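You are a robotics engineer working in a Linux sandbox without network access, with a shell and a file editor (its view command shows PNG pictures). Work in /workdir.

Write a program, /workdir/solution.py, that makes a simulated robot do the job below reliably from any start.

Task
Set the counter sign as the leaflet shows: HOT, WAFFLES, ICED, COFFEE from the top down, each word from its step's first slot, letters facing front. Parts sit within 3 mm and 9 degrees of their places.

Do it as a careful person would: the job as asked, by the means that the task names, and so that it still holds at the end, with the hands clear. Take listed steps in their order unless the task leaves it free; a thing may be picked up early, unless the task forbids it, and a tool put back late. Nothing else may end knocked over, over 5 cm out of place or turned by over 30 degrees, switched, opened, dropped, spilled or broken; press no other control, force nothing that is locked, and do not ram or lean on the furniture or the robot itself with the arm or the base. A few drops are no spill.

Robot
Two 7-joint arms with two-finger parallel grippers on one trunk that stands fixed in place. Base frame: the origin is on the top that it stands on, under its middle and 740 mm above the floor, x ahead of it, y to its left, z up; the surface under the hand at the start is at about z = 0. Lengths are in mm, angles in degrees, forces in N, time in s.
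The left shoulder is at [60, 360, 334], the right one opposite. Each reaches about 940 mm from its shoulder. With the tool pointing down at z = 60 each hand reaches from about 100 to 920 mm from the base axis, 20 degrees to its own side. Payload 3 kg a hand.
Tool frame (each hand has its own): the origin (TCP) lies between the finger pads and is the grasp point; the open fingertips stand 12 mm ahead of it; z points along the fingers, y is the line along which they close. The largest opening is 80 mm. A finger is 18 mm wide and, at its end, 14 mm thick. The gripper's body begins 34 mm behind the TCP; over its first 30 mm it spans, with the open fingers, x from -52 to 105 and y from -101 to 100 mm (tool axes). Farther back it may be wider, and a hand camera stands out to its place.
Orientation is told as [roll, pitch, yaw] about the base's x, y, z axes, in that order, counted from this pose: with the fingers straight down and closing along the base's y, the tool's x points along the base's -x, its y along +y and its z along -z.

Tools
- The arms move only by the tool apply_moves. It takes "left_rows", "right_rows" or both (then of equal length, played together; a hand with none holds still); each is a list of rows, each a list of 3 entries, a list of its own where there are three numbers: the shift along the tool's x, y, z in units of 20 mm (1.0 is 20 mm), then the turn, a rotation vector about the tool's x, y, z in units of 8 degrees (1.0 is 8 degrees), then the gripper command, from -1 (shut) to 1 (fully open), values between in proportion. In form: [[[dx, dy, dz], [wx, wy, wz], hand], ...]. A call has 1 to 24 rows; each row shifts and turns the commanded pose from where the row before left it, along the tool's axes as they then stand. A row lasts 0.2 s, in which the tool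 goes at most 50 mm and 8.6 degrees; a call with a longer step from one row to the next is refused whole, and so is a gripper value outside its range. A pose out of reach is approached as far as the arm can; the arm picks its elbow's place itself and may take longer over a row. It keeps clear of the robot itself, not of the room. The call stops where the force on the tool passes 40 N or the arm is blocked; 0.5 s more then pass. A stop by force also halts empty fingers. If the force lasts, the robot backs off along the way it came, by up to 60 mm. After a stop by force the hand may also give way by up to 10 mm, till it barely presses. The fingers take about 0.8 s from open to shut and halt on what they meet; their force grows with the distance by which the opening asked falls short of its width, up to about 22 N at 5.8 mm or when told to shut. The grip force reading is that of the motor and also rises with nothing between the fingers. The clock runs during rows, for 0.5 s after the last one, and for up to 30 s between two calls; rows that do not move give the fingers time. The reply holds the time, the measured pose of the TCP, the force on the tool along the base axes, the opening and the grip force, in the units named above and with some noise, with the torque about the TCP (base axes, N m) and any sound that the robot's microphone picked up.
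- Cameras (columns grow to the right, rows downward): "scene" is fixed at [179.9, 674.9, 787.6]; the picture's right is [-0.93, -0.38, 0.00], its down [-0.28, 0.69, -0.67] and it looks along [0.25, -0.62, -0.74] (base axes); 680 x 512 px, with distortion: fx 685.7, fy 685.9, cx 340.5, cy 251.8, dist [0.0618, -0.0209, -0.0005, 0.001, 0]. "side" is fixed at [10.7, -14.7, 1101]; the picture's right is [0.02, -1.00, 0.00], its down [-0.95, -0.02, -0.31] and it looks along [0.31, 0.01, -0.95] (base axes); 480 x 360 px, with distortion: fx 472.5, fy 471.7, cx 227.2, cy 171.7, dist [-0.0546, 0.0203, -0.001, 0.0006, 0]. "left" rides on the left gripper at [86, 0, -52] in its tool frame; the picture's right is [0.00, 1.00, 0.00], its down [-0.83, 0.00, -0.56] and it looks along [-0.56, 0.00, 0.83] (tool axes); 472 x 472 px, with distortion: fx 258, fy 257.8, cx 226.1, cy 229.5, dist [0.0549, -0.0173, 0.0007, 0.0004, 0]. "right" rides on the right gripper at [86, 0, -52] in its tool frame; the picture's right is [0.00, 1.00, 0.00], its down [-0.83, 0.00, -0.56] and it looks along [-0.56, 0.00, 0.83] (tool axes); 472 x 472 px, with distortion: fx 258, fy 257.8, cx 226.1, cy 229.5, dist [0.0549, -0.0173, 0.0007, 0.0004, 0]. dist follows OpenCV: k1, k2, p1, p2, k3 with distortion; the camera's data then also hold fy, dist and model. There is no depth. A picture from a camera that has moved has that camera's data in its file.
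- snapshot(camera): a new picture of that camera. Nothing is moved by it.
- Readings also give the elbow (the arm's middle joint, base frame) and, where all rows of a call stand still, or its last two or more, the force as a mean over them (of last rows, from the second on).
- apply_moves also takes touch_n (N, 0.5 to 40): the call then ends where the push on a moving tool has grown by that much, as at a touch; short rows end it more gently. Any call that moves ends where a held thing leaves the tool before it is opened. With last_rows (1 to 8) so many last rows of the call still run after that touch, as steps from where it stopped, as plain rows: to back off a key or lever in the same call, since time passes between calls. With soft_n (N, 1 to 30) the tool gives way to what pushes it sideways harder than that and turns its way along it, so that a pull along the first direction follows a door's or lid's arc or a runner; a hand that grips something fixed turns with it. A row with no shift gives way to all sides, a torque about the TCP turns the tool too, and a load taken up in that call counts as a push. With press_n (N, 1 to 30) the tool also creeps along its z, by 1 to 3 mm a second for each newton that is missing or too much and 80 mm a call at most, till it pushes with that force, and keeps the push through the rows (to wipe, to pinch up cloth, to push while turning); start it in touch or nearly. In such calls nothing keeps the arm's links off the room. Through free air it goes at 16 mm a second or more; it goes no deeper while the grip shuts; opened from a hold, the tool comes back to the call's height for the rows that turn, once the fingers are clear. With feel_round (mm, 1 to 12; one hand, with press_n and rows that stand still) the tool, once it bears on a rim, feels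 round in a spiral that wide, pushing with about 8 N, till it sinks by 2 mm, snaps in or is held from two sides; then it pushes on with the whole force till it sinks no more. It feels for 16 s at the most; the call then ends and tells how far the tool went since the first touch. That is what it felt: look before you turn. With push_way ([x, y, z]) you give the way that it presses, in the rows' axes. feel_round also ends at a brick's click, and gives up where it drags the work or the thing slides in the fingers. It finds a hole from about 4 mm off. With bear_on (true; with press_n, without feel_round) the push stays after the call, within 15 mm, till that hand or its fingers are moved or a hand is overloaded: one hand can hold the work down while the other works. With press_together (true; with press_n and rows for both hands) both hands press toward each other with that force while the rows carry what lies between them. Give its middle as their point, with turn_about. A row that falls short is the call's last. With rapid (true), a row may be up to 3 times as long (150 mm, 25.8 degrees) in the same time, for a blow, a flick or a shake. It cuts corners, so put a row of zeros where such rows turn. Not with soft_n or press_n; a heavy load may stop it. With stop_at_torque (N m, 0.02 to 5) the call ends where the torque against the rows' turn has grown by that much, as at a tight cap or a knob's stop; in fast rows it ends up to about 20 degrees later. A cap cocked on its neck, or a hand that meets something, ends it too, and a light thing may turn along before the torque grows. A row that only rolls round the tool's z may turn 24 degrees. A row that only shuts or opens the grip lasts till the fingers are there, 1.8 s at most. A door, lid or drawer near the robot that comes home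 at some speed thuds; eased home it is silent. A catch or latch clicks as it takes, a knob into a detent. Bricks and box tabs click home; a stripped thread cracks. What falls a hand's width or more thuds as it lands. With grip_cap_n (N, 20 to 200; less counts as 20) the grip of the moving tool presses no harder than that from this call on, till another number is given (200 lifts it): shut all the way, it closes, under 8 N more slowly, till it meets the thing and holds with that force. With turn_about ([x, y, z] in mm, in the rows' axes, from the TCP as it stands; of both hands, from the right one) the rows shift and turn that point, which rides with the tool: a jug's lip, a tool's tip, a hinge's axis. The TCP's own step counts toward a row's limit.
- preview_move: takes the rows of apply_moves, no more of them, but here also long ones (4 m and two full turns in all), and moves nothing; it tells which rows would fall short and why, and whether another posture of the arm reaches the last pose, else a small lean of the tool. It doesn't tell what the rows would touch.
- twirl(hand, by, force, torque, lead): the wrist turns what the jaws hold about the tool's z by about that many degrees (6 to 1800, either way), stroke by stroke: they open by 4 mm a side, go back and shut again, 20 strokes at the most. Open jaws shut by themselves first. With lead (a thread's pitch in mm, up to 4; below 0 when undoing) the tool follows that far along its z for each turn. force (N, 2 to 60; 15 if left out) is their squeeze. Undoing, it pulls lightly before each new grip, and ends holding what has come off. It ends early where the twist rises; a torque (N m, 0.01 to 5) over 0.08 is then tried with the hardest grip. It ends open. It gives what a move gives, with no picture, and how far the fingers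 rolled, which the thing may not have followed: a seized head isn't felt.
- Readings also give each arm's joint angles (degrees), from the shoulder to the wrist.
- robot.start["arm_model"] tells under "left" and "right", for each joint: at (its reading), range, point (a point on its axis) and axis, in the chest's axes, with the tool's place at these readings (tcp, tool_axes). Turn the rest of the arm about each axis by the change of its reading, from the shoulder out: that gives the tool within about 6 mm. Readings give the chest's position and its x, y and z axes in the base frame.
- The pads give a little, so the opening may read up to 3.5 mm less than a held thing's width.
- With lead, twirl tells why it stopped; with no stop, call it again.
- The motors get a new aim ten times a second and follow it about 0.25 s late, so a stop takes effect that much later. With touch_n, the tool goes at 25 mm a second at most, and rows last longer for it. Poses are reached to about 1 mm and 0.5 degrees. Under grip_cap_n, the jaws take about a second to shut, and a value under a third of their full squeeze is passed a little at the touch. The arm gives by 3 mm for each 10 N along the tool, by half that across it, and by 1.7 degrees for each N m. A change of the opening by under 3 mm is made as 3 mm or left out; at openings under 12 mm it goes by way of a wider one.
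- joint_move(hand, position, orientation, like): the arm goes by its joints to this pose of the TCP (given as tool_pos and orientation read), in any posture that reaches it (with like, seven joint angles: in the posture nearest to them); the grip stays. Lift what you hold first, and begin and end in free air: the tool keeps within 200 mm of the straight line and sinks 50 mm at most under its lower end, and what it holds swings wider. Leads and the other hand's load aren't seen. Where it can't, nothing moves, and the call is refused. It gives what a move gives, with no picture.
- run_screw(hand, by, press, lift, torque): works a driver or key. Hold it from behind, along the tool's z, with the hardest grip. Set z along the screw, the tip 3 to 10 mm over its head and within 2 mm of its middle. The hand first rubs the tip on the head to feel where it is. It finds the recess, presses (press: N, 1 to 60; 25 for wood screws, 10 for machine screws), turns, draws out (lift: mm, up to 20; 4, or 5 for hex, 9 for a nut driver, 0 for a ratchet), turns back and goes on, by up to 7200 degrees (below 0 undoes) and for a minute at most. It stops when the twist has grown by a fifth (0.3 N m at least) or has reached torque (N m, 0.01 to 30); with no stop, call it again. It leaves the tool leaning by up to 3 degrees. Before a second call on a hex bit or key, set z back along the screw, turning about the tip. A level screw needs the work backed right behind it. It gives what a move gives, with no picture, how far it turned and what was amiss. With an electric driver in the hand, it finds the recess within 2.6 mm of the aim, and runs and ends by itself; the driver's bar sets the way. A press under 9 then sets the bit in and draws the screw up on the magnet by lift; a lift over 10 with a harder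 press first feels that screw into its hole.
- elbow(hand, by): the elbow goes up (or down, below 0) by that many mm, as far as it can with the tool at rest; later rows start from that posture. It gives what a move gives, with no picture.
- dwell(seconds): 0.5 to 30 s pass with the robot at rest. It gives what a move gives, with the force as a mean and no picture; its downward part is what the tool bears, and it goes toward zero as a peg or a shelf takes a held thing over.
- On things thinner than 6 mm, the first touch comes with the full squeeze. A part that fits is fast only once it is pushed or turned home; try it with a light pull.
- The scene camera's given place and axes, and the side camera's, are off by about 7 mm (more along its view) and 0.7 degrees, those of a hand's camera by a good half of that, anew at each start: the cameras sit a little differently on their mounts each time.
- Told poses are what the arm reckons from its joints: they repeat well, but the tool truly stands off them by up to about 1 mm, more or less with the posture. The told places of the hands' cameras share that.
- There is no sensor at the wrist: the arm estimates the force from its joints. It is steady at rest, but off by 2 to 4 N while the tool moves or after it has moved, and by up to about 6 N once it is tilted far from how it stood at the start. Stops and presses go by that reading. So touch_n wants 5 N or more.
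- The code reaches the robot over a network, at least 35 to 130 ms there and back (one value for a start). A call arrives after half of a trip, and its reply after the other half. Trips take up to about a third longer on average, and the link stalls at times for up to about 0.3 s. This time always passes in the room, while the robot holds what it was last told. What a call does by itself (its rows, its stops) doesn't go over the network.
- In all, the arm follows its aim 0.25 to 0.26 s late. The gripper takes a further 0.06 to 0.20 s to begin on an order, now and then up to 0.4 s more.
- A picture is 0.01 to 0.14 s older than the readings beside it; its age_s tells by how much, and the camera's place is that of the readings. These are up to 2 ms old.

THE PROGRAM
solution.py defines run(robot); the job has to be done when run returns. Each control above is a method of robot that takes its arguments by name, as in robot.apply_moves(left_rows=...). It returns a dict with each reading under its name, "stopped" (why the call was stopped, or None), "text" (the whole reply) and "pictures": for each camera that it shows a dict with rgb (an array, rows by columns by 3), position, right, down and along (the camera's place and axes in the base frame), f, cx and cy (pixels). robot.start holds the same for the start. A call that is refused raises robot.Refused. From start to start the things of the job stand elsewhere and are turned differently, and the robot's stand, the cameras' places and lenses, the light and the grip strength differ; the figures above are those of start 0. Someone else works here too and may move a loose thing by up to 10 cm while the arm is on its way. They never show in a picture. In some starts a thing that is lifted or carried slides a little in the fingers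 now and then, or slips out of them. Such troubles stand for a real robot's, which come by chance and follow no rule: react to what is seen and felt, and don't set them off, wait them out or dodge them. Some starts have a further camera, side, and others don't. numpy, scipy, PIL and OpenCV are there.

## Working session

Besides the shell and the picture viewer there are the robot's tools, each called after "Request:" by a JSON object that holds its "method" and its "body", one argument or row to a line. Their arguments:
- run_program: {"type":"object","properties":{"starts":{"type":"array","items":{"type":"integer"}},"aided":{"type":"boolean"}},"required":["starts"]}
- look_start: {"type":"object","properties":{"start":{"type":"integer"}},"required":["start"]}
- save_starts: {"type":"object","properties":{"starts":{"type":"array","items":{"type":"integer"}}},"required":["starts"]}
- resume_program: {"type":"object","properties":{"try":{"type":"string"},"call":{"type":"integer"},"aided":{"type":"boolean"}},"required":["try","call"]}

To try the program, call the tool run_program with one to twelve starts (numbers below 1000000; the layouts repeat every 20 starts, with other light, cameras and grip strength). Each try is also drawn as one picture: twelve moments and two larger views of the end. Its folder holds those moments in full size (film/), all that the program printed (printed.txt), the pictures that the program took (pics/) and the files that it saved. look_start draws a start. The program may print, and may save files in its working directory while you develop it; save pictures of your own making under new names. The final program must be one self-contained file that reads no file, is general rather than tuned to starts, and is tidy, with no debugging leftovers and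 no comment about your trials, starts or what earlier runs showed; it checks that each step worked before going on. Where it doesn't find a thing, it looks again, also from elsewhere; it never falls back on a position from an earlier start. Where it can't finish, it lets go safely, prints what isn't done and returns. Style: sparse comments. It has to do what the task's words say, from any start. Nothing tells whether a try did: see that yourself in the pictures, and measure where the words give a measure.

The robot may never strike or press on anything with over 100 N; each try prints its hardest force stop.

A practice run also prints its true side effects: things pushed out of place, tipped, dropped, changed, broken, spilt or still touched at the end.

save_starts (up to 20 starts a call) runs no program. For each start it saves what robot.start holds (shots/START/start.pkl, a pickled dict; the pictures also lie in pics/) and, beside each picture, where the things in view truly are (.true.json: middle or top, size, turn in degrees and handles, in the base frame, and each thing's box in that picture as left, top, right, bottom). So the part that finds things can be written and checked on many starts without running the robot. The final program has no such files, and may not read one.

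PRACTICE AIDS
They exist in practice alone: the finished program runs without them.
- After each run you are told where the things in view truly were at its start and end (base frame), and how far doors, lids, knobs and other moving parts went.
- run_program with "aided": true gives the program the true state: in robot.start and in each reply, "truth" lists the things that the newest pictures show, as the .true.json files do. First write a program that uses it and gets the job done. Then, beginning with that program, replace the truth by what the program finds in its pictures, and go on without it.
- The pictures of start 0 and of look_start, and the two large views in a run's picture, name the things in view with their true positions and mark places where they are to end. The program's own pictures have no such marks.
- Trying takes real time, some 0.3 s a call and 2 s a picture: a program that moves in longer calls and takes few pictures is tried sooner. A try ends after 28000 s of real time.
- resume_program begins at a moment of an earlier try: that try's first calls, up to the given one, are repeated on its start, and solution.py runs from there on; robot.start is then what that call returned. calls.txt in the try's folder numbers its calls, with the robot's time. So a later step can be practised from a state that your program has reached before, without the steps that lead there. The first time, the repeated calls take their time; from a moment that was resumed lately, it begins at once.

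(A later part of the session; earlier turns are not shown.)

Request:
{"method": "run_program", "body": {
  "starts": [40]
}}

```text
start 40: the program ran to its end; ended at 325 s after 229 calls; force stops 0; side effects: none; picture: runs/009_start40/film.png
truly, at the start (base frame, mm): sign stand middle [312.0, -40.0, 64.0], turned -87.0 degrees; letter c tile middle [253.0, 190.0, 26.0], turned -94.0 degrees; letter o tile middle [268.0, -313.0, 26.0], turned -90.0 degrees; letter f tile middle [362.0, 333.0, 26.0], turned -94.0 degrees; letter f tile middle [260.0, 309.0, 26.0], turned -94.0 degrees; letter e tile middle [456.0, 237.0, 26.0], turned -94.0 degrees; letter e tile middle [368.0, -403.0, 26.0], turned -90.0 degrees; letter i tile middle [268.0, -373.0, 26.0], turned -90.0 degrees; letter c tile middle [368.0, -223.0, 26.0], turned -90.0 degrees; letter e tile middle [468.0, -313.0, 26.0], turned -90.0 degrees; letter d tile middle [452.0, 177.0, 26.0], turned -94.0 degrees; letter w tile middle [397.0, 227.0, 26.0], turned 19.0 degrees; letter a tile middle [268.0, -253.0, 26.0], turned -90.0 degrees; letter f tile middle [468.0, -253.0, 26.0], turned -90.0 degrees; letter f tile middle [468.0, -373.0, 26.0], turned -90.0 degrees; letter l tile middle [351.0, 153.0, 26.0], turned -94.0 degrees
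truly, at the end (base frame, mm): sign stand middle [312.0, -40.0, 64.0], turned -87.0 degrees; letter c tile middle [253.0, 190.0, 26.0], turned -94.0 degrees; letter o tile middle [268.0, -313.0, 26.0], turned -90.0 degrees; letter f tile middle [241.0, -12.0, 38.0], turned -87.0 degrees; letter f tile middle [260.0, 309.0, 26.0], turned -94.0 degrees; letter e tile middle [456.0, 237.0, 26.0], turned -94.0 degrees; letter e tile middle [368.0, -403.0, 26.0], turned -90.0 degrees; letter i tile middle [268.0, -373.0, 26.0], turned -90.0 degrees; letter c tile middle [237.0, 50.0, 38.0], turned -87.0 degrees; letter e tile middle [244.0, -75.0, 38.0], turned -87.0 degrees; letter d tile middle [452.0, 177.0, 26.0], turned -94.0 degrees; letter w tile middle [397.0, 227.0, 26.0], turned 19.0 degrees; letter a tile middle [268.0, -253.0, 26.0], turned -90.0 degrees; letter f tile middle [243.0, -44.0, 38.0], turned -86.0 degrees; letter f tile middle [468.0, -373.0, 26.0], turned -90.0 degrees; letter l tile middle [351.0, 153.0, 26.0], turned -94.0 degrees
solution.py:1122: RuntimeWarning: invalid value encountered in power
  return np.minimum(detail, 1.3) ** 1.5 * (facing > 0.3) * seen.mean(axis=1) ** 3
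EXC <run_path>.Trouble: the tile is not where it was
 324.9 END seated 5 calls 229 real 189 cpu 43
```

```bash
cd /workdir; grep -v "^  File\|^    [a-z]\|view" runs/009_start40/out.txt | cut -c1-200 | head -130
```

```text
  20.0 calib left 1.0 1.0 [312.01 -39.47  -0.22] -86.89 [-0.44  0.55 -0.34  0.34  0.21 -0.09]
  42.8 calib right 1.0 1.0 [311.25 -39.47  -0.37] -86.75 [-1.32  0.27 -0.06  0.14  0.58 -0.22]
  50.4 tray [356.63 244.59] -3.0 points 0 None
  50.4 tray [ 368. -311.] 0.0 points 150 (array([-0.87, -0.  ,  0.5 ]), array([ 536.77, -269.81,   -0.  ]))
  50.4   tile [459.8  297.81  26.  ] 87 20 1.00 -0.4
  50.4   tile [362.16 333.71  26.  ] 86 20 1.00 -0.7
  50.4   tile [396.79 228.62  26.  ] 19 20 1.00 -0.7
  50.4   tile [452.44 178.13  26.  ] 87 20 1.00 -0.1
  50.4   tile [456.2  238.03  26.  ] 86 20 1.00 -0.4
  50.4   tile [257.09 250.13  26.  ] 86 20 1.00 -0.9
  50.4   tile [260.6  309.87  26.  ] 86 20 1.00 -0.5
  50.4   tile [253.49 190.37  26.  ] 86 20 1.00 -0.8
  50.4   tile [314.76 227.64  26.  ] 55 20 1.00 -0.6
  50.4   tile [351.29 154.52  26.  ] 86 20 1.00 -0.9
  50.4   tile [ 467.61 -251.85   26.  ] 90 20 1.00 -0.3
  50.4   tile [ 467.75 -311.89   26.  ] 90 20 1.00 -0.7
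  50.4   tile [ 467.81 -371.63   26.  ] 91 20 1.00 -0.9
  50.4   tile [ 310.02 -260.4    26.  ] 131 20 1.00 -1.6
  50.4   tile [ 340.24 -297.18   26.  ] 0 20 1.00 -1.5
  50.4   tile [ 367.71 -222.31   26.  ] 90 20 1.00 -1.4
  50.4   tile [ 268.31 -312.43   26.  ] 90 20 1.00 -1.5
  50.4   tile [ 268.69 -372.23   26.  ] 90 20 1.00 -1.7
  50.4   tile [ 368.56 -401.84   26.  ] 90 20 1.00 -1.2
  50.4   tile [ 268.13 -252.57   26.  ] 90 20 1.00 -1.6
  50.4 missing 0
  62.1 read [ 268.31 -312.43   26.  ] left [ 292.76 -312.35  118.27] 0.03
  62.1   named A [ 268.13 -252.57   26.  ] -90 margin 40
  62.1   named I [ 268.69 -372.23   26.  ] -90 margin 26
  62.1   named O [ 268.31 -312.43   26.  ] -90 margin 22
  62.1   named F [ 467.81 -371.63   26.  ] -89 margin 20
  62.1   named C [ 367.71 -222.31   26.  ] -90 margin 19
  62.1   named F [ 467.61 -251.85   26.  ] -90 margin 18
  62.1   named E [ 467.75 -311.89   26.  ] -90 margin 14
  62.1   named E [ 368.56 -401.84   26.  ] -90 margin 7
  74.8 read [452.44 178.13  26.  ] left [367.31 182.67 145.38] -3.0
  74.8   named L [351.29 154.52  26.  ] -94 margin 40
  74.8   named E [456.2  238.03  26.  ] -94 margin 27
  74.8   named S [459.8  297.81  26.  ] -93 margin 23
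  74.8   named D [452.44 178.13  26.  ] -93 margin 21
  79.9 read [253.49 190.37  26.  ] left [182.83 167.06  78.73] -33.54
  79.9   named T [257.09 250.13  26.  ] -94 margin 40
  84.2 read [362.16 333.71  26.  ] left [352.41 334.4   72.97] -3.64
  90.5 read [260.6  309.87  26.  ] left [233.57 212.15  78.73] -13.68
  90.5   named H [314.76 227.64  26.  ] -125 margin 40
  90.5   named C [253.49 190.37  26.  ] -94 margin 37
  90.5   named F [260.6  309.87  26.  ] -94 margin 21
  97.0 read [396.79 228.62  26.  ] left [377.43 283.85  85.94] -70.61
 106.1 read [ 340.24 -297.18   26.  ] left [ 291.53 -115.67  144.62] -119.75
 106.1   named O [ 340.24 -297.18   26.  ] -180 margin 40
 113.1 read [ 310.02 -260.4    26.  ] left [ 374.68 -204.83  145.38] -139.27
 113.1   named E [ 310.02 -260.4    26.  ] 131 margin 38
 122.2 read [362.16 333.71  26.  ] left [300.59 337.7   78.73] -3.64
 129.2 read [396.79 228.62  26.  ] left [471.71 136.84 114.25] 79.39
 134.2 read [362.16 333.71  26.  ] left [295.81 338.   143.73] -3.64
 134.2   named F [362.16 333.71  26.  ] -94 margin 40
 134.2   named W [396.79 228.62  26.  ] 19 margin 10
 134.2 unread []
 134.2 FILL C [ 367.71 -222.31   26.  ] -90 right 14.0 seat
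 140.8   refit [ 0.05 -0.06 -0.2   0.    0.   -0.5 ] 10 1.00
 142.2   refit [-0.21  0.11 -0.12  0.    0.   -0.79] 16 0.80
 142.2   settle miss [-0.45 -0.04  6.82] [0.3  0.1  0.85]
 143.4   settle miss [ 0.05  0.46 -0.08] [-0.2   0.1  -0.06]
 144.6   settle miss [-0.25 -0.24  0.42] [ 0.3   0.1  -0.05]
 146.7   gap 13.9 [ 0.13  0.15 -0.08]
 146.7   in hand [-2.57 -0.16 -1.3   0.    0.7   0.  ] 10 0.91 [0.25 0.21 0.19]
 152.3   in hand [-3.07 -0.37 -1.73  0.    1.14  0.  ] 10 0.91 [0.25 0.21 0.19]
 152.3   stand [ 0.11  0.05 -0.14  0.1 ] 27 0.96 [0.1  0.08 0.11]
 153.7   in hand [-2.61 -0.23 -1.53  0.    0.17  0.  ] 11 1.00 [0.25 0.21 0.23]
 153.7   stand [-0.09 -0.09  0.05  0.02] 22 0.96 [0.08 0.07 0.09]
 153.7   settle miss [-0.14  0.05  4.27] [0.2  0.01 0.24]
 155.0   settle miss [ 0.46 -0.45  0.47] [-0.1  -0.01 -0.06]
 156.2   settle miss [-0.14  0.25  0.07] [-0.1  -0.01 -0.06]
 157.7   down [ 0.16  0.65 -0.43] [-0.7, 0.2, 3.3] None
 159.9 FILL O [ 340.24 -297.18   26.  ] -180 left 14.0 seat
 171.6   refit [ 0.09 -0.42 -0.03  0.    0.   -1.53] 8 0.80
 172.8   refit [-0.05 -0.23  0.07  0.    0.    0.87] 14 0.70
 172.8   settle miss [0.11 0.33 7.55] [ 0.    0.1  -0.69]
 174.1   settle miss [ 0.31  0.23 -0.45] [ 0.    0.1  -0.19]
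 175.3   settle miss [-0.49  0.23  0.35] [-0.   -0.2   0.11]
 176.4   settle miss [-0.09 -0.67 -0.15] [-0.   -0.2   0.11]
 179.9   gap 13.9 [-0.81 -0.34  0.35]
 179.9   in hand [ 1.34  0.28 -0.94  0.    0.07  0.  ] 15 1.00 [0.23 0.19 0.19]
 186.2   in hand [ 2.64  0.36 -1.64  0.   -0.63  0.  ] 13 0.93 [0.23 0.19 0.19]
 186.2   stand [ 0.1  -0.09  0.08 -0.37] 27 1.00 [0.11 0.1  0.09]
 187.7   in hand [ 0.55  0.28 -0.03  0.   -0.58  0.  ] 10 0.71 [0.57 0.33 0.32]
 187.7   stand [ 0.43 -0.58 -0.33 -0.01] 17 1.00 [0.1  0.18 0.16]
 187.7   settle miss [-0.22  0.25  4.28] [-0.29 -0.12 -0.19]
 188.9   settle miss [-0.42 -0.35  0.38] [ 0.21 -0.19  0.31]
 190.1   settle miss [ 0.48 -0.15  0.18] [ 0.28  0.31 -0.19]
 191.3   settle miss [-0.72  0.45  0.18] [-0.29 -0.12 -0.19]
 193.6   STOP stopped in row 3 (left hand): the force on the tool changed by as much as was asked; the commanded pose now lies on the row's line, as far along as the tool got
 193.6   down [0.28 0.25 9.78] [1.4, 0.3, 0.8] stopped in row 3 (left hand): the force on the tool changed by as much as was asked; the commanded pose now lies on the row's line, as far along as the t
 212.7   FEEL [-1.72  0.65 -2.12] [2.0, -1.1, 9.0] None
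 215.3 FILL F [362.16 333.71  26.  ] -94 right 14.0 seat
 225.8   refit [-0.79 -0.11 -0.19  0.    0.    0.3 ] 10 1.00
 227.1   refit [-0.08  0.21 -0.45  0.    0.   -0.12] 15 0.75
 227.1   settle miss [ 0.51 -0.4   7.24] [0.31 0.08 0.16]
 228.3   settle miss [-0.19 -0.1   0.04] [-0.19  0.11  0.16]
 230.7   gap 13.9 [ 0.08  0.32 -0.26]
 230.7   in hand [-1.89 -0.04 -1.16  0.    0.71  0.  ] 9 0.82 [0.26 0.21 0.26]
 234.8   in hand [-2.22 -0.04 -1.44  0.   -0.02  0.  ] 11 1.00 [0.26 0.23 0.2 ]
 234.8   stand [-0.91  0.58 -0.06  0.22] 42 1.00 [0.05 0.06 0.07]
 236.3   in hand [1.08 0.59 2.39 0.   2.49 0.  ] 9 0.82 [0.23 0.19 0.18]
 236.3   stand [0.01 0.26 0.4  0.03] 22 0.88 [0.05 0.06 0.09]
 236.3   settle miss [-0.96  1.55  4.34] [ 0.18  0.41 -0.13]
 237.6   settle miss [ 0.64 -0.75  0.14] [ 0.11 -0.09  0.37]
 238.7   settle miss [-0.86  0.05 -0.06] [-0.4  -0.02 -0.13]
 239.9   settle miss [ 0.24  0.25 -0.06] [ 0.01 -0.1  -0.13]
 241.8   STOP stopped in row 5 (right hand): the force on the tool changed by as much as was asked; the commanded pose now lies on the row's line, as far along as the tool got
 241.8   down [ 0.04  0.35 -0.36] [0.5, -0.1, 2.3] stopped in row 5 (right hand): the force on the tool changed by as much as was asked; the commanded pose now lies on the row's line, as far along as 
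 244.1 FILL F [ 467.61 -251.85   26.  ] -90 right 14.0 seat
 249.3   refit [ 0.23 -0.17 -0.18  0.    0.    0.54] 10 1.00
 250.6   refit [ 0.01  0.09 -0.38  0.    0.   -0.19] 15 0.75
 250.6   settle miss [-0.06 -0.16  6.97] [ 0.1   0.   -0.02]
 251.8   settle miss [-0.26  0.14  0.87] [-0.2  -0.    0.18]
 254.2   gap 13.9 [ 0.37  0.14 -0.83]
 254.2   in hand [-2.46  0.06 -1.02  0.    0.58  0.  ] 11 1.00 [0.25 0.2  0.19]
 259.1   ELBOW [  44.01 -388.13  659.05] [-26.0, -347.0, 648.9]
 260.7   in hand [-2.36  0.16 -0.98  0.    0.57  0.  ] 10 0.91 [0.28 0.25 0.21]
 260.7   stand [ 0.21 -0.41 -0.14 -0.03] 46 1.00 [0.05 0.06 0.06]
 262.1   in hand [-1.25  0.39  0.19  0.    1.12  0.  ] 11 1.00 [0.24 0.19 0.19]
 262.1   stand [-0.41  0.02  0.15  0.07] 22 0.88 [0.06 0.06 0.08]
 262.1   settle miss [-0.13 -0.27  3.51] [ 0.1   0.01 -0.17]
 263.4   settle miss [-0.23 -0.27  0.81] [0.1  0.01 0.33]
 264.6   settle miss [ 0.07  0.33 -0.39] [-0.4   0.08 -0.27]
 266.2   down [-0.43  0.33 -0.29] [0.4, 0.5, 0.5] None
 268.6 FILL E [ 467.75 -311.89   26.  ] -90 right 14.0 seat
 274.3   refit [-0.07 -0.03 -0.24  0.    0.    0.26] 10 1.00
 275.5   refit [ 0.05  0.21 -0.39  0.    0.   -0.18] 12 0.60
 275.5   settle miss [ 0.57 -0.59  8.12] [-0.1   0.4  -0.13]
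```

```bash
cd /workdir; grep -v "^  File\|^    [a-z]" runs/009_start40/out.txt | cut -c1-160 | tail -32; grep -B1 "in hand" runs/009_start40/out.txt | grep view | head -12 | tr '\n' ' '
```

```text
 282.8   gap 13.9 [-0.62 -0.32  0.62]
 282.8   [view 43]
 282.8   in hand [-2.39 -0.02 -1.08  0.    0.26  0.  ] 10 0.91 [0.25 0.21 0.19]
 287.3   ELBOW [  54.86 -368.21  660.52] [-14.0, -324.9, 650.0]
 288.2   [view 44]
 288.2   in hand [-2.2   0.01 -0.97  0.    0.24  0.  ] 11 1.00 [0.25 0.21 0.19]
 288.2   stand [ 0.06  0.15 -0.28 -0.01] 47 1.00 [0.05 0.06 0.06]
 289.7   [view 45]
 289.7   in hand [-1.37  0.18  0.1   0.    1.02  0.  ] 11 1.00 [0.25 0.2  0.19]
 289.7   stand [ 0.23 -0.    0.44 -0.02] 22 0.96 [0.09 0.06 0.09]
 289.7   settle miss [ 0.58 -0.78  4.39] [ 0.11 -0.19  0.25]
 291.0   settle miss [-0.42 -0.08 -0.71] [-0.01  0.2  -0.15]
 292.2   settle miss [-0.12  0.92  0.19] [-0.01  0.2  -0.15]
 293.3   settle miss [-0.42 -0.38 -0.01] [ 0.02 -0.3  -0.05]
 295.9   STOP stopped in row 4 (right hand): the force on the tool changed by as much as was asked; the commanded pose now lies on the row's line, as far along 
 295.9   down [ 0.38 -0.28  7.09] [0.2, 1.0, 0.3] stopped in row 4 (right hand): the force on the tool changed by as much as was asked; the commanded pose now l
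 315.0   FEEL [-0.32 -0.08 -3.11] [-3.1, 0.5, 12.7] None
 318.1 FILL E [ 368.56 -401.84   26.  ] -90 right 14.0 seat
 319.9   ELBOW [  55.27 -367.58  660.54] [-28.0, -315.9, 644.9]
 323.6   [view 46]
 323.6   refit [-0.83 -0.23 -0.13  0.    0.    0.37] 10 1.00
 324.9   [view 47]
 324.9   refit [-0.01  0.07 -0.12  0.    0.    0.  ] 10 0.50
 324.9 EXC Traceback (most recent call last):
    _state['job'].run()
    ~~~~~~~~~~~~~~~~~^^
    ~~~~~~~~~^^^^^^^^^^^^^^^^^^^^
    ~~~~~~~~~^^^^^^^^^^^^
    ~~~~~~~~~~^^^^^^^^^^^^^
<run_path>.Trouble: the tile is not where it was

 324.9 END seated 5 calls 229 real 189 cpu 43
 146.7   [view 23]  152.3   [view 24]  153.7   [view 25]  179.9   [view 28]  186.2   [view 29]  187.7   [view 30]  230.7   [view 33]  234.8   [view 34]  236.3   [view 35]  254.2   [view 38]  260.7   [view 39]  262.1   [view 40] 
```

```bash
cd /workdir && ls && wc -l src/*.py && cat build.sh && cat src/10_base.py src/20_view.py
```

```text
__pycache__
build.sh
dev
pics
runs
shots
solution.py
src
start0
view
  162 src/10_base.py
  281 src/20_view.py
   59 src/30_tiles.py
   92 src/35_letters.py
   80 src/38_room.py
   55 src/40_arm.py
  130 src/45_arm.py
  121 src/50_scene.py
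  169 src/60_plan.py
  228 src/70_job.py
   45 src/90_debug.py
 1422 total
#!/bin/bash
cd /workdir
if [ "$1" = final ]; then cat src/[0-8]*.py | grep -v '#DBG' > solution.py; else cat src/*.py > solution.py; fi
python3 -m py_compile solution.py && wc -l solution.py
"""Sets the counter sign: stands the letter tiles in the slots of the stepped stand.

Lengths are in mm and angles in degrees. A pose is a 4 x 4 matrix in the base frame. The axes of
the stand and of a tile are x in reading direction, y to the back and z up.
"""
import itertools
from collections import Counter

import cv2
import numpy as np
from scipy import ndimage
from scipy.optimize import least_squares
from scipy.spatial.transform import Rotation

WORDS = ("COFFEE", "ICED", "WAFFLES", "HOT")  # the leaflet's order, from the lowest step up
HANDS = ("left", "right")
UP = np.array([0.0, 0.0, 1.0])

TILE_HALF = np.array([13.0, 7.0, 22.0])
TRAY_HALF = (150.0, 134.0)
TRAY_FLOOR, TRAY_RIM = 4.0, 12.0
RAILS = (-100.0, 0.0, 100.0)
LEAFLET_HALF = (290.0, 185.0, 30.0)
STAND_HALF_LENGTH = 116.5
STEP_DEPTH = 46.0
STEP_TOPS = (26.0, 60.0, 94.0, 128.0)
SLOTS_PER_STEP = 7
SLOT_PITCH = 31.0
SLOT_HALF = (13.6, 7.6)
SLOT_DEPTH = 10.0

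FINGERTIP = 12.4  # ahead of the TCP
GRIP_DEPTH = 9.5  # of the fingertips under a tile's top; deeper, the hand would hit the steps
PAD_HALF, PAD_FRONT, PAD_BACK, PAD_THICKNESS = 8.75, 9.3, -5.7, 9.45
BODY_ROWS = 25  # of a hand camera's picture, which show the hand itself
EDGE_NOISE = 0.3  # pixels


# ---------------------------------------------------------------- geometry

def unit(v):
    return v / np.maximum(np.linalg.norm(v, axis=-1, keepdims=True), 1e-9)


def pose(place=(0, 0, 0), turn=(0, 0, 0)):
    """The pose at a place, turned by a rotation vector or matrix."""
    result = np.eye(4)
    turn = np.asarray(turn, float)
    result[:3, :3] = turn if turn.ndim == 2 else cv2.Rodrigues(np.radians(turn))[0]
    result[:3, 3] = place
    return result


def level_pose(place, yaw):
    return pose(place, (0, 0, yaw))


def tool_pose(place, yaw=0.0, pitch=0.0, roll=0.0):
    turn = Rotation.from_euler("xyz", [roll, pitch, yaw], degrees=True).as_matrix()
    return pose(place, turn @ np.diag([-1.0, 1.0, -1.0]))


def inverse(frame):
    return pose(-frame[:3, :3].T @ frame[:3, 3], frame[:3, :3].T)


def shifted(frame, by):
    result = frame.copy()
    result[:3, 3] += by
    return result


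def nudged(frame, step):
    """The pose shifted by step[:3] and turned about its own origin by step[3:], in base axes."""
    return pose(frame[:3, 3] + step[:3], pose(turn=step[3:6])[:3, :3] @ frame[:3, :3])


def carry(frame, points):
    return np.asarray(points, float) @ frame[:3, :3].T + frame[:3, 3]


def turn_between(a, b):
    return Rotation.from_matrix(b[:3, :3] @ a[:3, :3].T).as_rotvec(degrees=True)


def distance(a, b):
    return float(np.linalg.norm(a[:3, 3] - b[:3, 3]))


def yaw_of(frame):
    return float(np.degrees(np.arctan2(frame[1, 0], frame[0, 0])))


def wrap(angle):
    return (angle + 180.0) % 360.0 - 180.0


def lattice(*axes):
    return np.stack(np.meshgrid(*axes, indexing="ij"), -1).reshape(-1, len(axes)).astype(float)


class Trouble(Exception):
    """A step did not go as planned."""


class Boxes:
    """A set of solid boxes, each given as (pose, half sizes)."""

    def __init__(self, boxes):
        self.boxes = list(boxes)
        self.turns = np.array([b[0][:3, :3] for b in self.boxes]).reshape(-1, 3, 3)
        self.places = np.array([b[0][:3, 3] for b in self.boxes]).reshape(-1, 3)
        self.halves = np.array([b[1] for b in self.boxes], float).reshape(-1, 1, 3)

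    def local(self, points):
        return (points.reshape(1, -1, 3) - self.places[:, None]) @ self.turns

    def clearance(self, points):
        """Signed distance of each point from the nearest box."""
        if not self.boxes:
            return np.full(points.shape[:-1], np.inf)
        over = np.abs(self.local(points)) - self.halves
        gap = np.linalg.norm(np.maximum(over, 0), axis=2) + np.minimum(over.max(axis=2), 0)
        return gap.min(axis=0).reshape(points.shape[:-1])

    def near(self, points, margin):
        """The boxes that may come within the margin of these points."""
        flat = points.reshape(-1, 3)
        low, high = flat.min(axis=0), flat.max(axis=0)
        extent = (np.abs(self.turns) * self.halves).sum(axis=2) + (high - low) / 2 + margin
        close = (np.abs(self.places - (low + high) / 2) < extent).all(axis=1)
        return Boxes(itertools.compress(self.boxes, close))

    def hide(self, points, eye, spare=1.0):
        """Which points have a box between them and the eye."""
        if not self.boxes:
            return np.zeros(points.shape[:-1], bool)
        start = self.local(eye)
        ray = self.local(points) - start
        ray[np.abs(ray) < 1e-9] = 1e-9
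        a, b = (-self.halves - start) / ray, (self.halves - start) / ray
        enter, leave = np.minimum(a, b).max(axis=2), np.maximum(a, b).min(axis=2)
        end = 1 - spare / np.linalg.norm(ray, axis=2)
        hit = (enter < np.minimum(leave, end)) & (leave > 0)
        return hit.any(axis=0).reshape(points.shape[:-1])


def slot_middle(step, slot):
    return np.array([(slot - (SLOTS_PER_STEP - 1) / 2) * SLOT_PITCH,
                     (step - 1.5) * STEP_DEPTH, STEP_TOPS[step]])


def seat_pose(stand, step, slot):
    """The pose of a tile that sits in this slot."""
    return stand @ pose(slot_middle(step, slot) + UP * (TILE_HALF[2] - SLOT_DEPTH))


def stand_boxes(stand, shrink=0.0):
    return [(stand @ pose((0, (step - 1.5) * STEP_DEPTH, top / 2)),
             np.array([STAND_HALF_LENGTH, STEP_DEPTH / 2, top / 2]) - shrink)
            for step, top in enumerate(STEP_TOPS)]



# ---------------------------------------------------------------- pictures

def finger_boxes(tool, gap):
    """The two fingers as boxes: the pad, and the link that flares out behind it."""
    return [(tool @ pose((0, side * (gap / 2 + out), z), (side * lean, 0, 0)), np.array(half))
            for side in (-1, 1)
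            for out, z, lean, half in ((7.0, 3.0, 0, (9.5, 7.5, 10.0)),
                                       (17.0, -20.0, 22, (11.5, 9.5, 19.0)))]


def told_frame(picture):
    axes = np.column_stack([picture[name] for name in ("right", "down", "along")])
    return pose(picture["position"], axes)


class Camera:
    """A lens at a pose, whose axes are the picture's right and down and the line of sight."""

    def __init__(self, picture, frame):
        self.focal = np.array([picture["f"], picture.get("fy", picture["f"])])
        self.centre = np.array([picture["cx"], picture["cy"]])
        self.lens = np.array(picture.get("dist", np.zeros(5)), float)
        self.size = np.array(picture["rgb"].shape[1::-1])
        self.frame = frame

    @property
    def eye(self):
        return self.frame[:3, 3]

    def project(self, points, frame=None):
        frame = self.frame if frame is None else frame
        seen = (points - frame[:3, 3]) @ frame[:3, :3]
        flat = np.clip(seen[..., :2] / np.maximum(seen[..., 2:], 1e-3), -1.3, 1.3)
        x, y = flat[..., 0], flat[..., 1]
        k1, k2, p1, p2, k3 = self.lens
        r2 = x * x + y * y
        bent = flat * (1 + r2 * (k1 + r2 * (k2 + r2 * k3)))[..., None]
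        bent[..., 0] += 2 * p1 * x * y + p2 * (r2 + 2 * x * x)
        bent[..., 1] += 2 * p2 * x * y + p1 * (r2 + 2 * y * y)
        return bent * self.focal + self.centre

    def rays(self, pixels):
        matrix = np.array([[self.focal[0], 0, self.centre[0]],
                           [0, self.focal[1], self.centre[1]], [0, 0, 1]])
        flat = cv2.undistortPoints(np.reshape(pixels, (-1, 1, 2)).astype(float), matrix, self.lens)
        return unit(np.c_[flat[:, 0], np.ones(len(flat))]) @ self.frame[:3, :3].T

    def frames(self, pixels, margin=4):
        return ((pixels > margin) & (pixels < self.size - margin - (0, BODY_ROWS))).all(axis=-1)


class View(Camera):
    """A picture of a hand's camera, with the hand as it stood."""

    def __init__(self, picture, tool, gap, mount):
        super().__init__(picture, tool @ mount)
        self.tool, self.gap = tool, gap
        self.fingers = finger_boxes(tool, gap)
        self.rgb = picture["rgb"].astype(np.float32)
        self.grey = self.rgb.mean(axis=2)
        self.red = np.ascontiguousarray(self.rgb[..., 0])

    def sample(self, image, pixels):
        grid = pixels.astype(np.float32).reshape(-1, pixels.shape[-2], 2)
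        values = cv2.remap(image, grid, None, cv2.INTER_LINEAR, borderMode=cv2.BORDER_REPLICATE)
        return values.reshape(pixels.shape[:-1] + image.shape[2:])

    def shows(self, points, solids=()):
        hidden = Boxes(self.fingers + list(solids)).hide(points, self.eye)
        return self.frames(self.project(points)) & ~hidden

    def plan(self, image, middle, half, height, step):
        """The picture laid onto a level square, rows along x, and where that is valid."""
        ticks = np.arange(-half, half + step / 2, step)
        points = lattice(ticks + middle[0], ticks + middle[1], [height])
        pixels = self.project(points).reshape(len(ticks), len(ticks), 2)
        valid = self.frames(pixels) & (self.sample(self.finger_mask(), pixels) == 0)
        return self.sample(image, pixels), valid

    def finger_mask(self):
        mask = np.zeros(self.grey.shape, np.uint8)
        for frame, half in self.fingers:
            corners = self.project(carry(frame, lattice(*[(-1, 1)] * 3) * half))
            cv2.fillConvexPoly(mask, cv2.convexHull(corners.astype(np.int32)), 255)
        return mask


# ---------------------------------------------------------------- fitting models to edges

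def rectangle_edges(middle, u, v, pieces=1):
    """The sides of a rectangle with half sides u and v, as rows of (middle, half length, inward)."""
    parts = (np.arange(pieces) + 0.5) / pieces * 1.6 - 0.8
    return np.array([(middle + side * b + part * a, a * 0.8 / pieces, -side * unit(b))
                     for a, b in ((u, v), (v, u)) for side in (-1, 1) for part in parts])


def placed_edges(frame, edges):
    result = edges @ frame[:3, :3].T
    result[:, 0] += frame[:3, 3]
    return result


def measure_edges(view, image, edges, reach, signed):
    """Finds each edge in the picture: a pixel on it, its normal and its contrast."""
    middle, end, bright = (view.project(edges[:, 0] + by) for by in (0, edges[:, 1], edges[:, 2]))
    along = end - middle
    normal = unit(along[:, ::-1] * (1, -1))
    normal *= np.where(((bright - middle) * normal).sum(axis=1) < 0, -1, 1)[:, None]
    across = np.arange(-reach - 2, reach + 2.1, 0.5)
    pixels = (middle[:, None, None] + np.linspace(-1, 1, 9)[:, None, None] * along[:, None, None]
              + across[:, None] * normal[:, None, None])
    profile = view.sample(image, pixels).mean(axis=1)
    slope = ndimage.gaussian_filter1d(profile, 1.4, axis=1, order=1)
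    slope = np.where(np.reshape(signed, (-1, 1)), slope, np.abs(slope))
    peak = (slope * np.exp(-0.4 * (across / reach) ** 2))[:, 4:-4].argmax(axis=1) + 4
    rows = np.arange(len(edges))
    before, top, after = (slope[rows, peak + i] for i in (-1, 0, 1))
    fine = np.clip(0.5 * (before - after) / np.minimum(before - 2 * top + after, -1e-6), -1, 1)
    contrast = 5 * top / (profile[rows, peak] + 8) * (top >= np.maximum(before, after) * 0.97)
    return middle + (across[peak] + 0.5 * fine)[:, None] * normal, normal, contrast


class Sight:
    """Edges to be found in one channel of a picture; fixed ones are not part of the model."""

    def __init__(self, view, image, edges, signed=True, fixed=False):
        self.view, self.image, self.edges = view, image, edges
        self.signed, self.fixed = signed, fixed

    def measure(self, frame, mount, reach):
        """Finds a pixel on each edge, its normal and its contrast."""
        edges = self.edges if self.fixed else placed_edges(frame, self.edges)
        middle, end, bright = (self.view.project(edges[:, 0] + by, self.view.frame @ mount)
                               for by in (0, edges[:, 1], edges[:, 2]))
        along = end - middle
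        normal = unit(along[:, ::-1] * (1, -1))
        normal *= np.where(((bright - middle) * normal).sum(axis=1) < 0, -1, 1)[:, None]
        across = np.arange(-reach - 2, reach + 2.1, 0.5)
        lines = middle[:, None] + np.linspace(-1, 1, 9)[:, None] * along[:, None]
        pixels = lines[:, :, None] + across[:, None] * normal[:, None, None]
        profile = self.view.sample(self.image, pixels).mean(axis=1)
        slope = ndimage.gaussian_filter1d(profile, 1.4, axis=1, order=1)
        slope = np.where(np.reshape(self.signed, (-1, 1)), slope, np.abs(slope))
        peak = (slope * np.exp(-0.4 * (across / reach) ** 2))[:, 4:-4].argmax(axis=1) + 4
        rows = np.arange(len(edges))
        before, top, after = (slope[rows, peak + i] for i in (-1, 0, 1))
        fine = np.clip(0.5 * (before - after) / np.minimum(before - 2 * top + after, -1e-6), -1, 1)
        self.pixels, self.normal = middle + (across[peak] + 0.5 * fine)[:, None] * normal, normal
        return 5 * top / (profile[rows, peak] + 8) * (top >= np.maximum(before, after) * 0.9)

    def misses(self, frame, mount):
        points = self.edges[:, 0] if self.fixed else carry(frame, self.edges[:, 0])
        pixels = self.view.project(points, self.view.frame @ mount)
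        return ((pixels - self.pixels) * self.normal).sum(axis=1)


class Fit:
    """Moves a model, and if allowed the camera's mount, until the edges match the pictures.

    freedom tells how far the six coordinates of a pose may be off, along the given axes.
    """

    def __init__(self, frame, sights, freedom, reaches, mount_freedom=(0,) * 6, axes=np.eye(3)):
        self.guess, self.axes = frame, axes
        self.sights = [sight for sight in sights if len(sight.edges)]
        spread = np.r_[freedom, mount_freedom].astype(float)
        self.step, self.error = np.zeros(12), spread.copy()
        self.agree = np.zeros(0, bool)
        for reach in reaches if self.sights else ():
            contrast = np.concatenate([sight.measure(*self._poses(self.step), reach)
                                       for sight in self.sights])
            trust = np.clip(contrast / 0.12 - 0.25, 0, 1)
            for _ in range(3):
                self._improve(spread, trust, reach)
            self.agree = (np.abs(self._misses(self.step)) < 0.9) & (trust > 0.25)
        self.count = int(self.agree.sum())
        self.share = self.count / max(len(self.agree), 1)
        self.frame, self.mount = self._poses(self.step)

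    def _improve(self, spread, trust, reach):
        free = np.flatnonzero(spread)
        misses = self._misses(self.step)
        slopes = np.stack([self._misses(self.step + 0.01 * np.eye(12)[i]) - misses
                           for i in free], axis=1) / 0.01
        weight = trust / (1 + (misses / (0.5 * reach)) ** 2) ** 2 / EDGE_NOISE ** 2
        normal = slopes.T @ (slopes * weight[:, None]) + np.diag(spread[free] ** -2)
        pull = slopes.T @ (misses * weight) + self.step[free] / spread[free] ** 2
        self.step[free] -= np.linalg.solve(normal, pull)
        self.error[free] = np.sqrt(np.diag(np.linalg.inv(normal)))

    def _poses(self, step):
        motion = np.r_[self.axes @ step[:3], self.axes @ step[3:6]]
        return nudged(self.guess, motion), pose(step[6:9], step[9:])

    def _misses(self, step):
        frame, mount = self._poses(step)
        return np.concatenate([sight.misses(frame, mount) for sight in self.sights])


def visible_edges(view, frame, edges, solids):
    world = placed_edges(frame, edges)
    probes = world[:, None, 0] + np.array([(-1, 0), (1, 0), (0, -1.5), (0, 1.5)]) @ world[:, 1:]
    return view.shows(probes, solids).all(axis=1)


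def pad_sight(view):
    """The outline of the black finger pads, which ties the camera to the tool."""
    edges = []
    for side in (-1, 1):
        middle, border = side * (view.gap / 2 + 4.5), side * (view.gap / 2 + PAD_THICKNESS)
        edges += [((PAD_HALF, middle, PAD_FRONT), (0, 2.5, 0), (0, 0, 1)),
                  ((-PAD_HALF, middle, PAD_BACK), (0, 2.5, 0), (-1, 0, 0)),
                  ((PAD_HALF, border, 5.0), (0, 0, 3.0), (0, side, 0)),
                  ((PAD_HALF, border, -1.5), (0, 0, 3.0), (0, side, 0))]
    return Sight(view, view.grey, placed_edges(view.tool, np.array(edges * 3, float)), fixed=True)


def mount_from_pads(view):
    """The camera's true pose on the hand, from a picture with open fingers."""
    shifts = lattice(np.arange(-12, 12.1, 0.75), np.arange(-12, 12.1, 0.75), np.arange(-22, 23, 2))
    sight = pad_sight(view)
    probes = sight.edges[:8, None, 0] + lattice((-1.7, 1.7), (-1, 1))[:, ::-1] @ sight.edges[:8, 1:]
    pixels = view.project(probes.reshape(1, -1, 3) - (shifts @ view.frame[:3, :3].T)[:, None])
    shade = view.sample(np.log(cv2.blur(view.grey, (3, 3)) + 8), pixels).reshape(-1, 8, 2, 2)
    score = np.clip(shade[:, :, 1] - shade[:, :, 0], -0.5, 0.8).sum(axis=(1, 2))
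    view.frame = view.frame @ pose(shifts[score.argmax()])
    fit = Fit(np.eye(4), [sight], (0,) * 6, (4, 2.5, 1.5), (3, 3, 5, 0, 0, 1))
    view.frame = view.frame @ fit.mount
    return inverse(view.tool) @ view.frame, fit.share


# ---------------------------------------------------------------- the stand

def slot_rims(taken=()):
    rims = np.concatenate([
        rectangle_edges(slot_middle(step, slot), *np.diag(SLOT_HALF + (0,))[:2])
        for step in range(len(STEP_TOPS)) for slot in range(SLOTS_PER_STEP)
        if (step, slot) not in taken])
    rims[:, 2] *= -1
    return rims


def fit_stand(stand, views, solids=(), taken=(), reaches=(4, 2.5, 1.5), calibrate=False):
    rims = slot_rims(taken)
    solids = list(solids) + stand_boxes(stand, shrink=0.3)
    sights = [Sight(view, view.red, rims[visible_edges(view, stand, rims, solids)])
              for view in views]
    if calibrate:
        sights += [pad_sight(view) for view in views]
    return Fit(stand, sights, (20, 20, 1, 0, 0, 10), reaches,
               np.array([2, 2, 2, 0.4, 0.4, 0.4]) * calibrate)


def find_stand(view, middle, half=330.0, step=3.0):
    """Searches a square of the table for the rows of dark slots. Returns the best poses."""
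    shade = np.log(view.red + 8)
    plans = [view.plan(shade, middle, half, top, step) for top in STEP_TOPS]
    size = len(plans[0][0])
    ticks = (np.arange(size) - (size - 1) / 2) * step
    results = []
    for yaw in np.arange(-180.0, 180.0, 3.0):
        turn = cv2.getRotationMatrix2D(((size - 1) / 2,) * 2, yaw, 1)
        score = 0
        for level, (image, valid) in enumerate(plans):
            image = cv2.warpAffine(image.T.copy(), turn, (size, size))
            valid = cv2.warpAffine(valid.T.astype(np.float32), turn, (size, size)) > 0.99
            bar = cv2.blur(image, (7, 3))
            rim = np.minimum(np.roll(bar, 5, axis=0), np.roll(bar, -5, axis=0))
            web = cv2.dilate(cv2.blur(image, (1, 3)), np.ones((1, 2)))
            web = np.minimum(np.roll(web, 5, axis=1), np.roll(web, -5, axis=1))
            dark = np.clip(np.minimum(rim - bar, 2 * (web - bar)), -0.4, 0.4) * valid
            dark = cv2.dilate(dark, np.ones((3, 3))) + dark
            for slot in range(SLOTS_PER_STEP):
                x, y = np.rint(slot_middle(level, slot)[:2] / step).astype(int)
                score = score + np.roll(dark, (-y, -x), axis=(0, 1))
        row, column = np.unravel_index(score.argmax(), score.shape)
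        place = carry(level_pose((*middle, 0), yaw), (ticks[column], ticks[row], 0))
        results.append((score.max(), level_pose(place, yaw)))
    return sorted(results, key=lambda result: -result[0])
```

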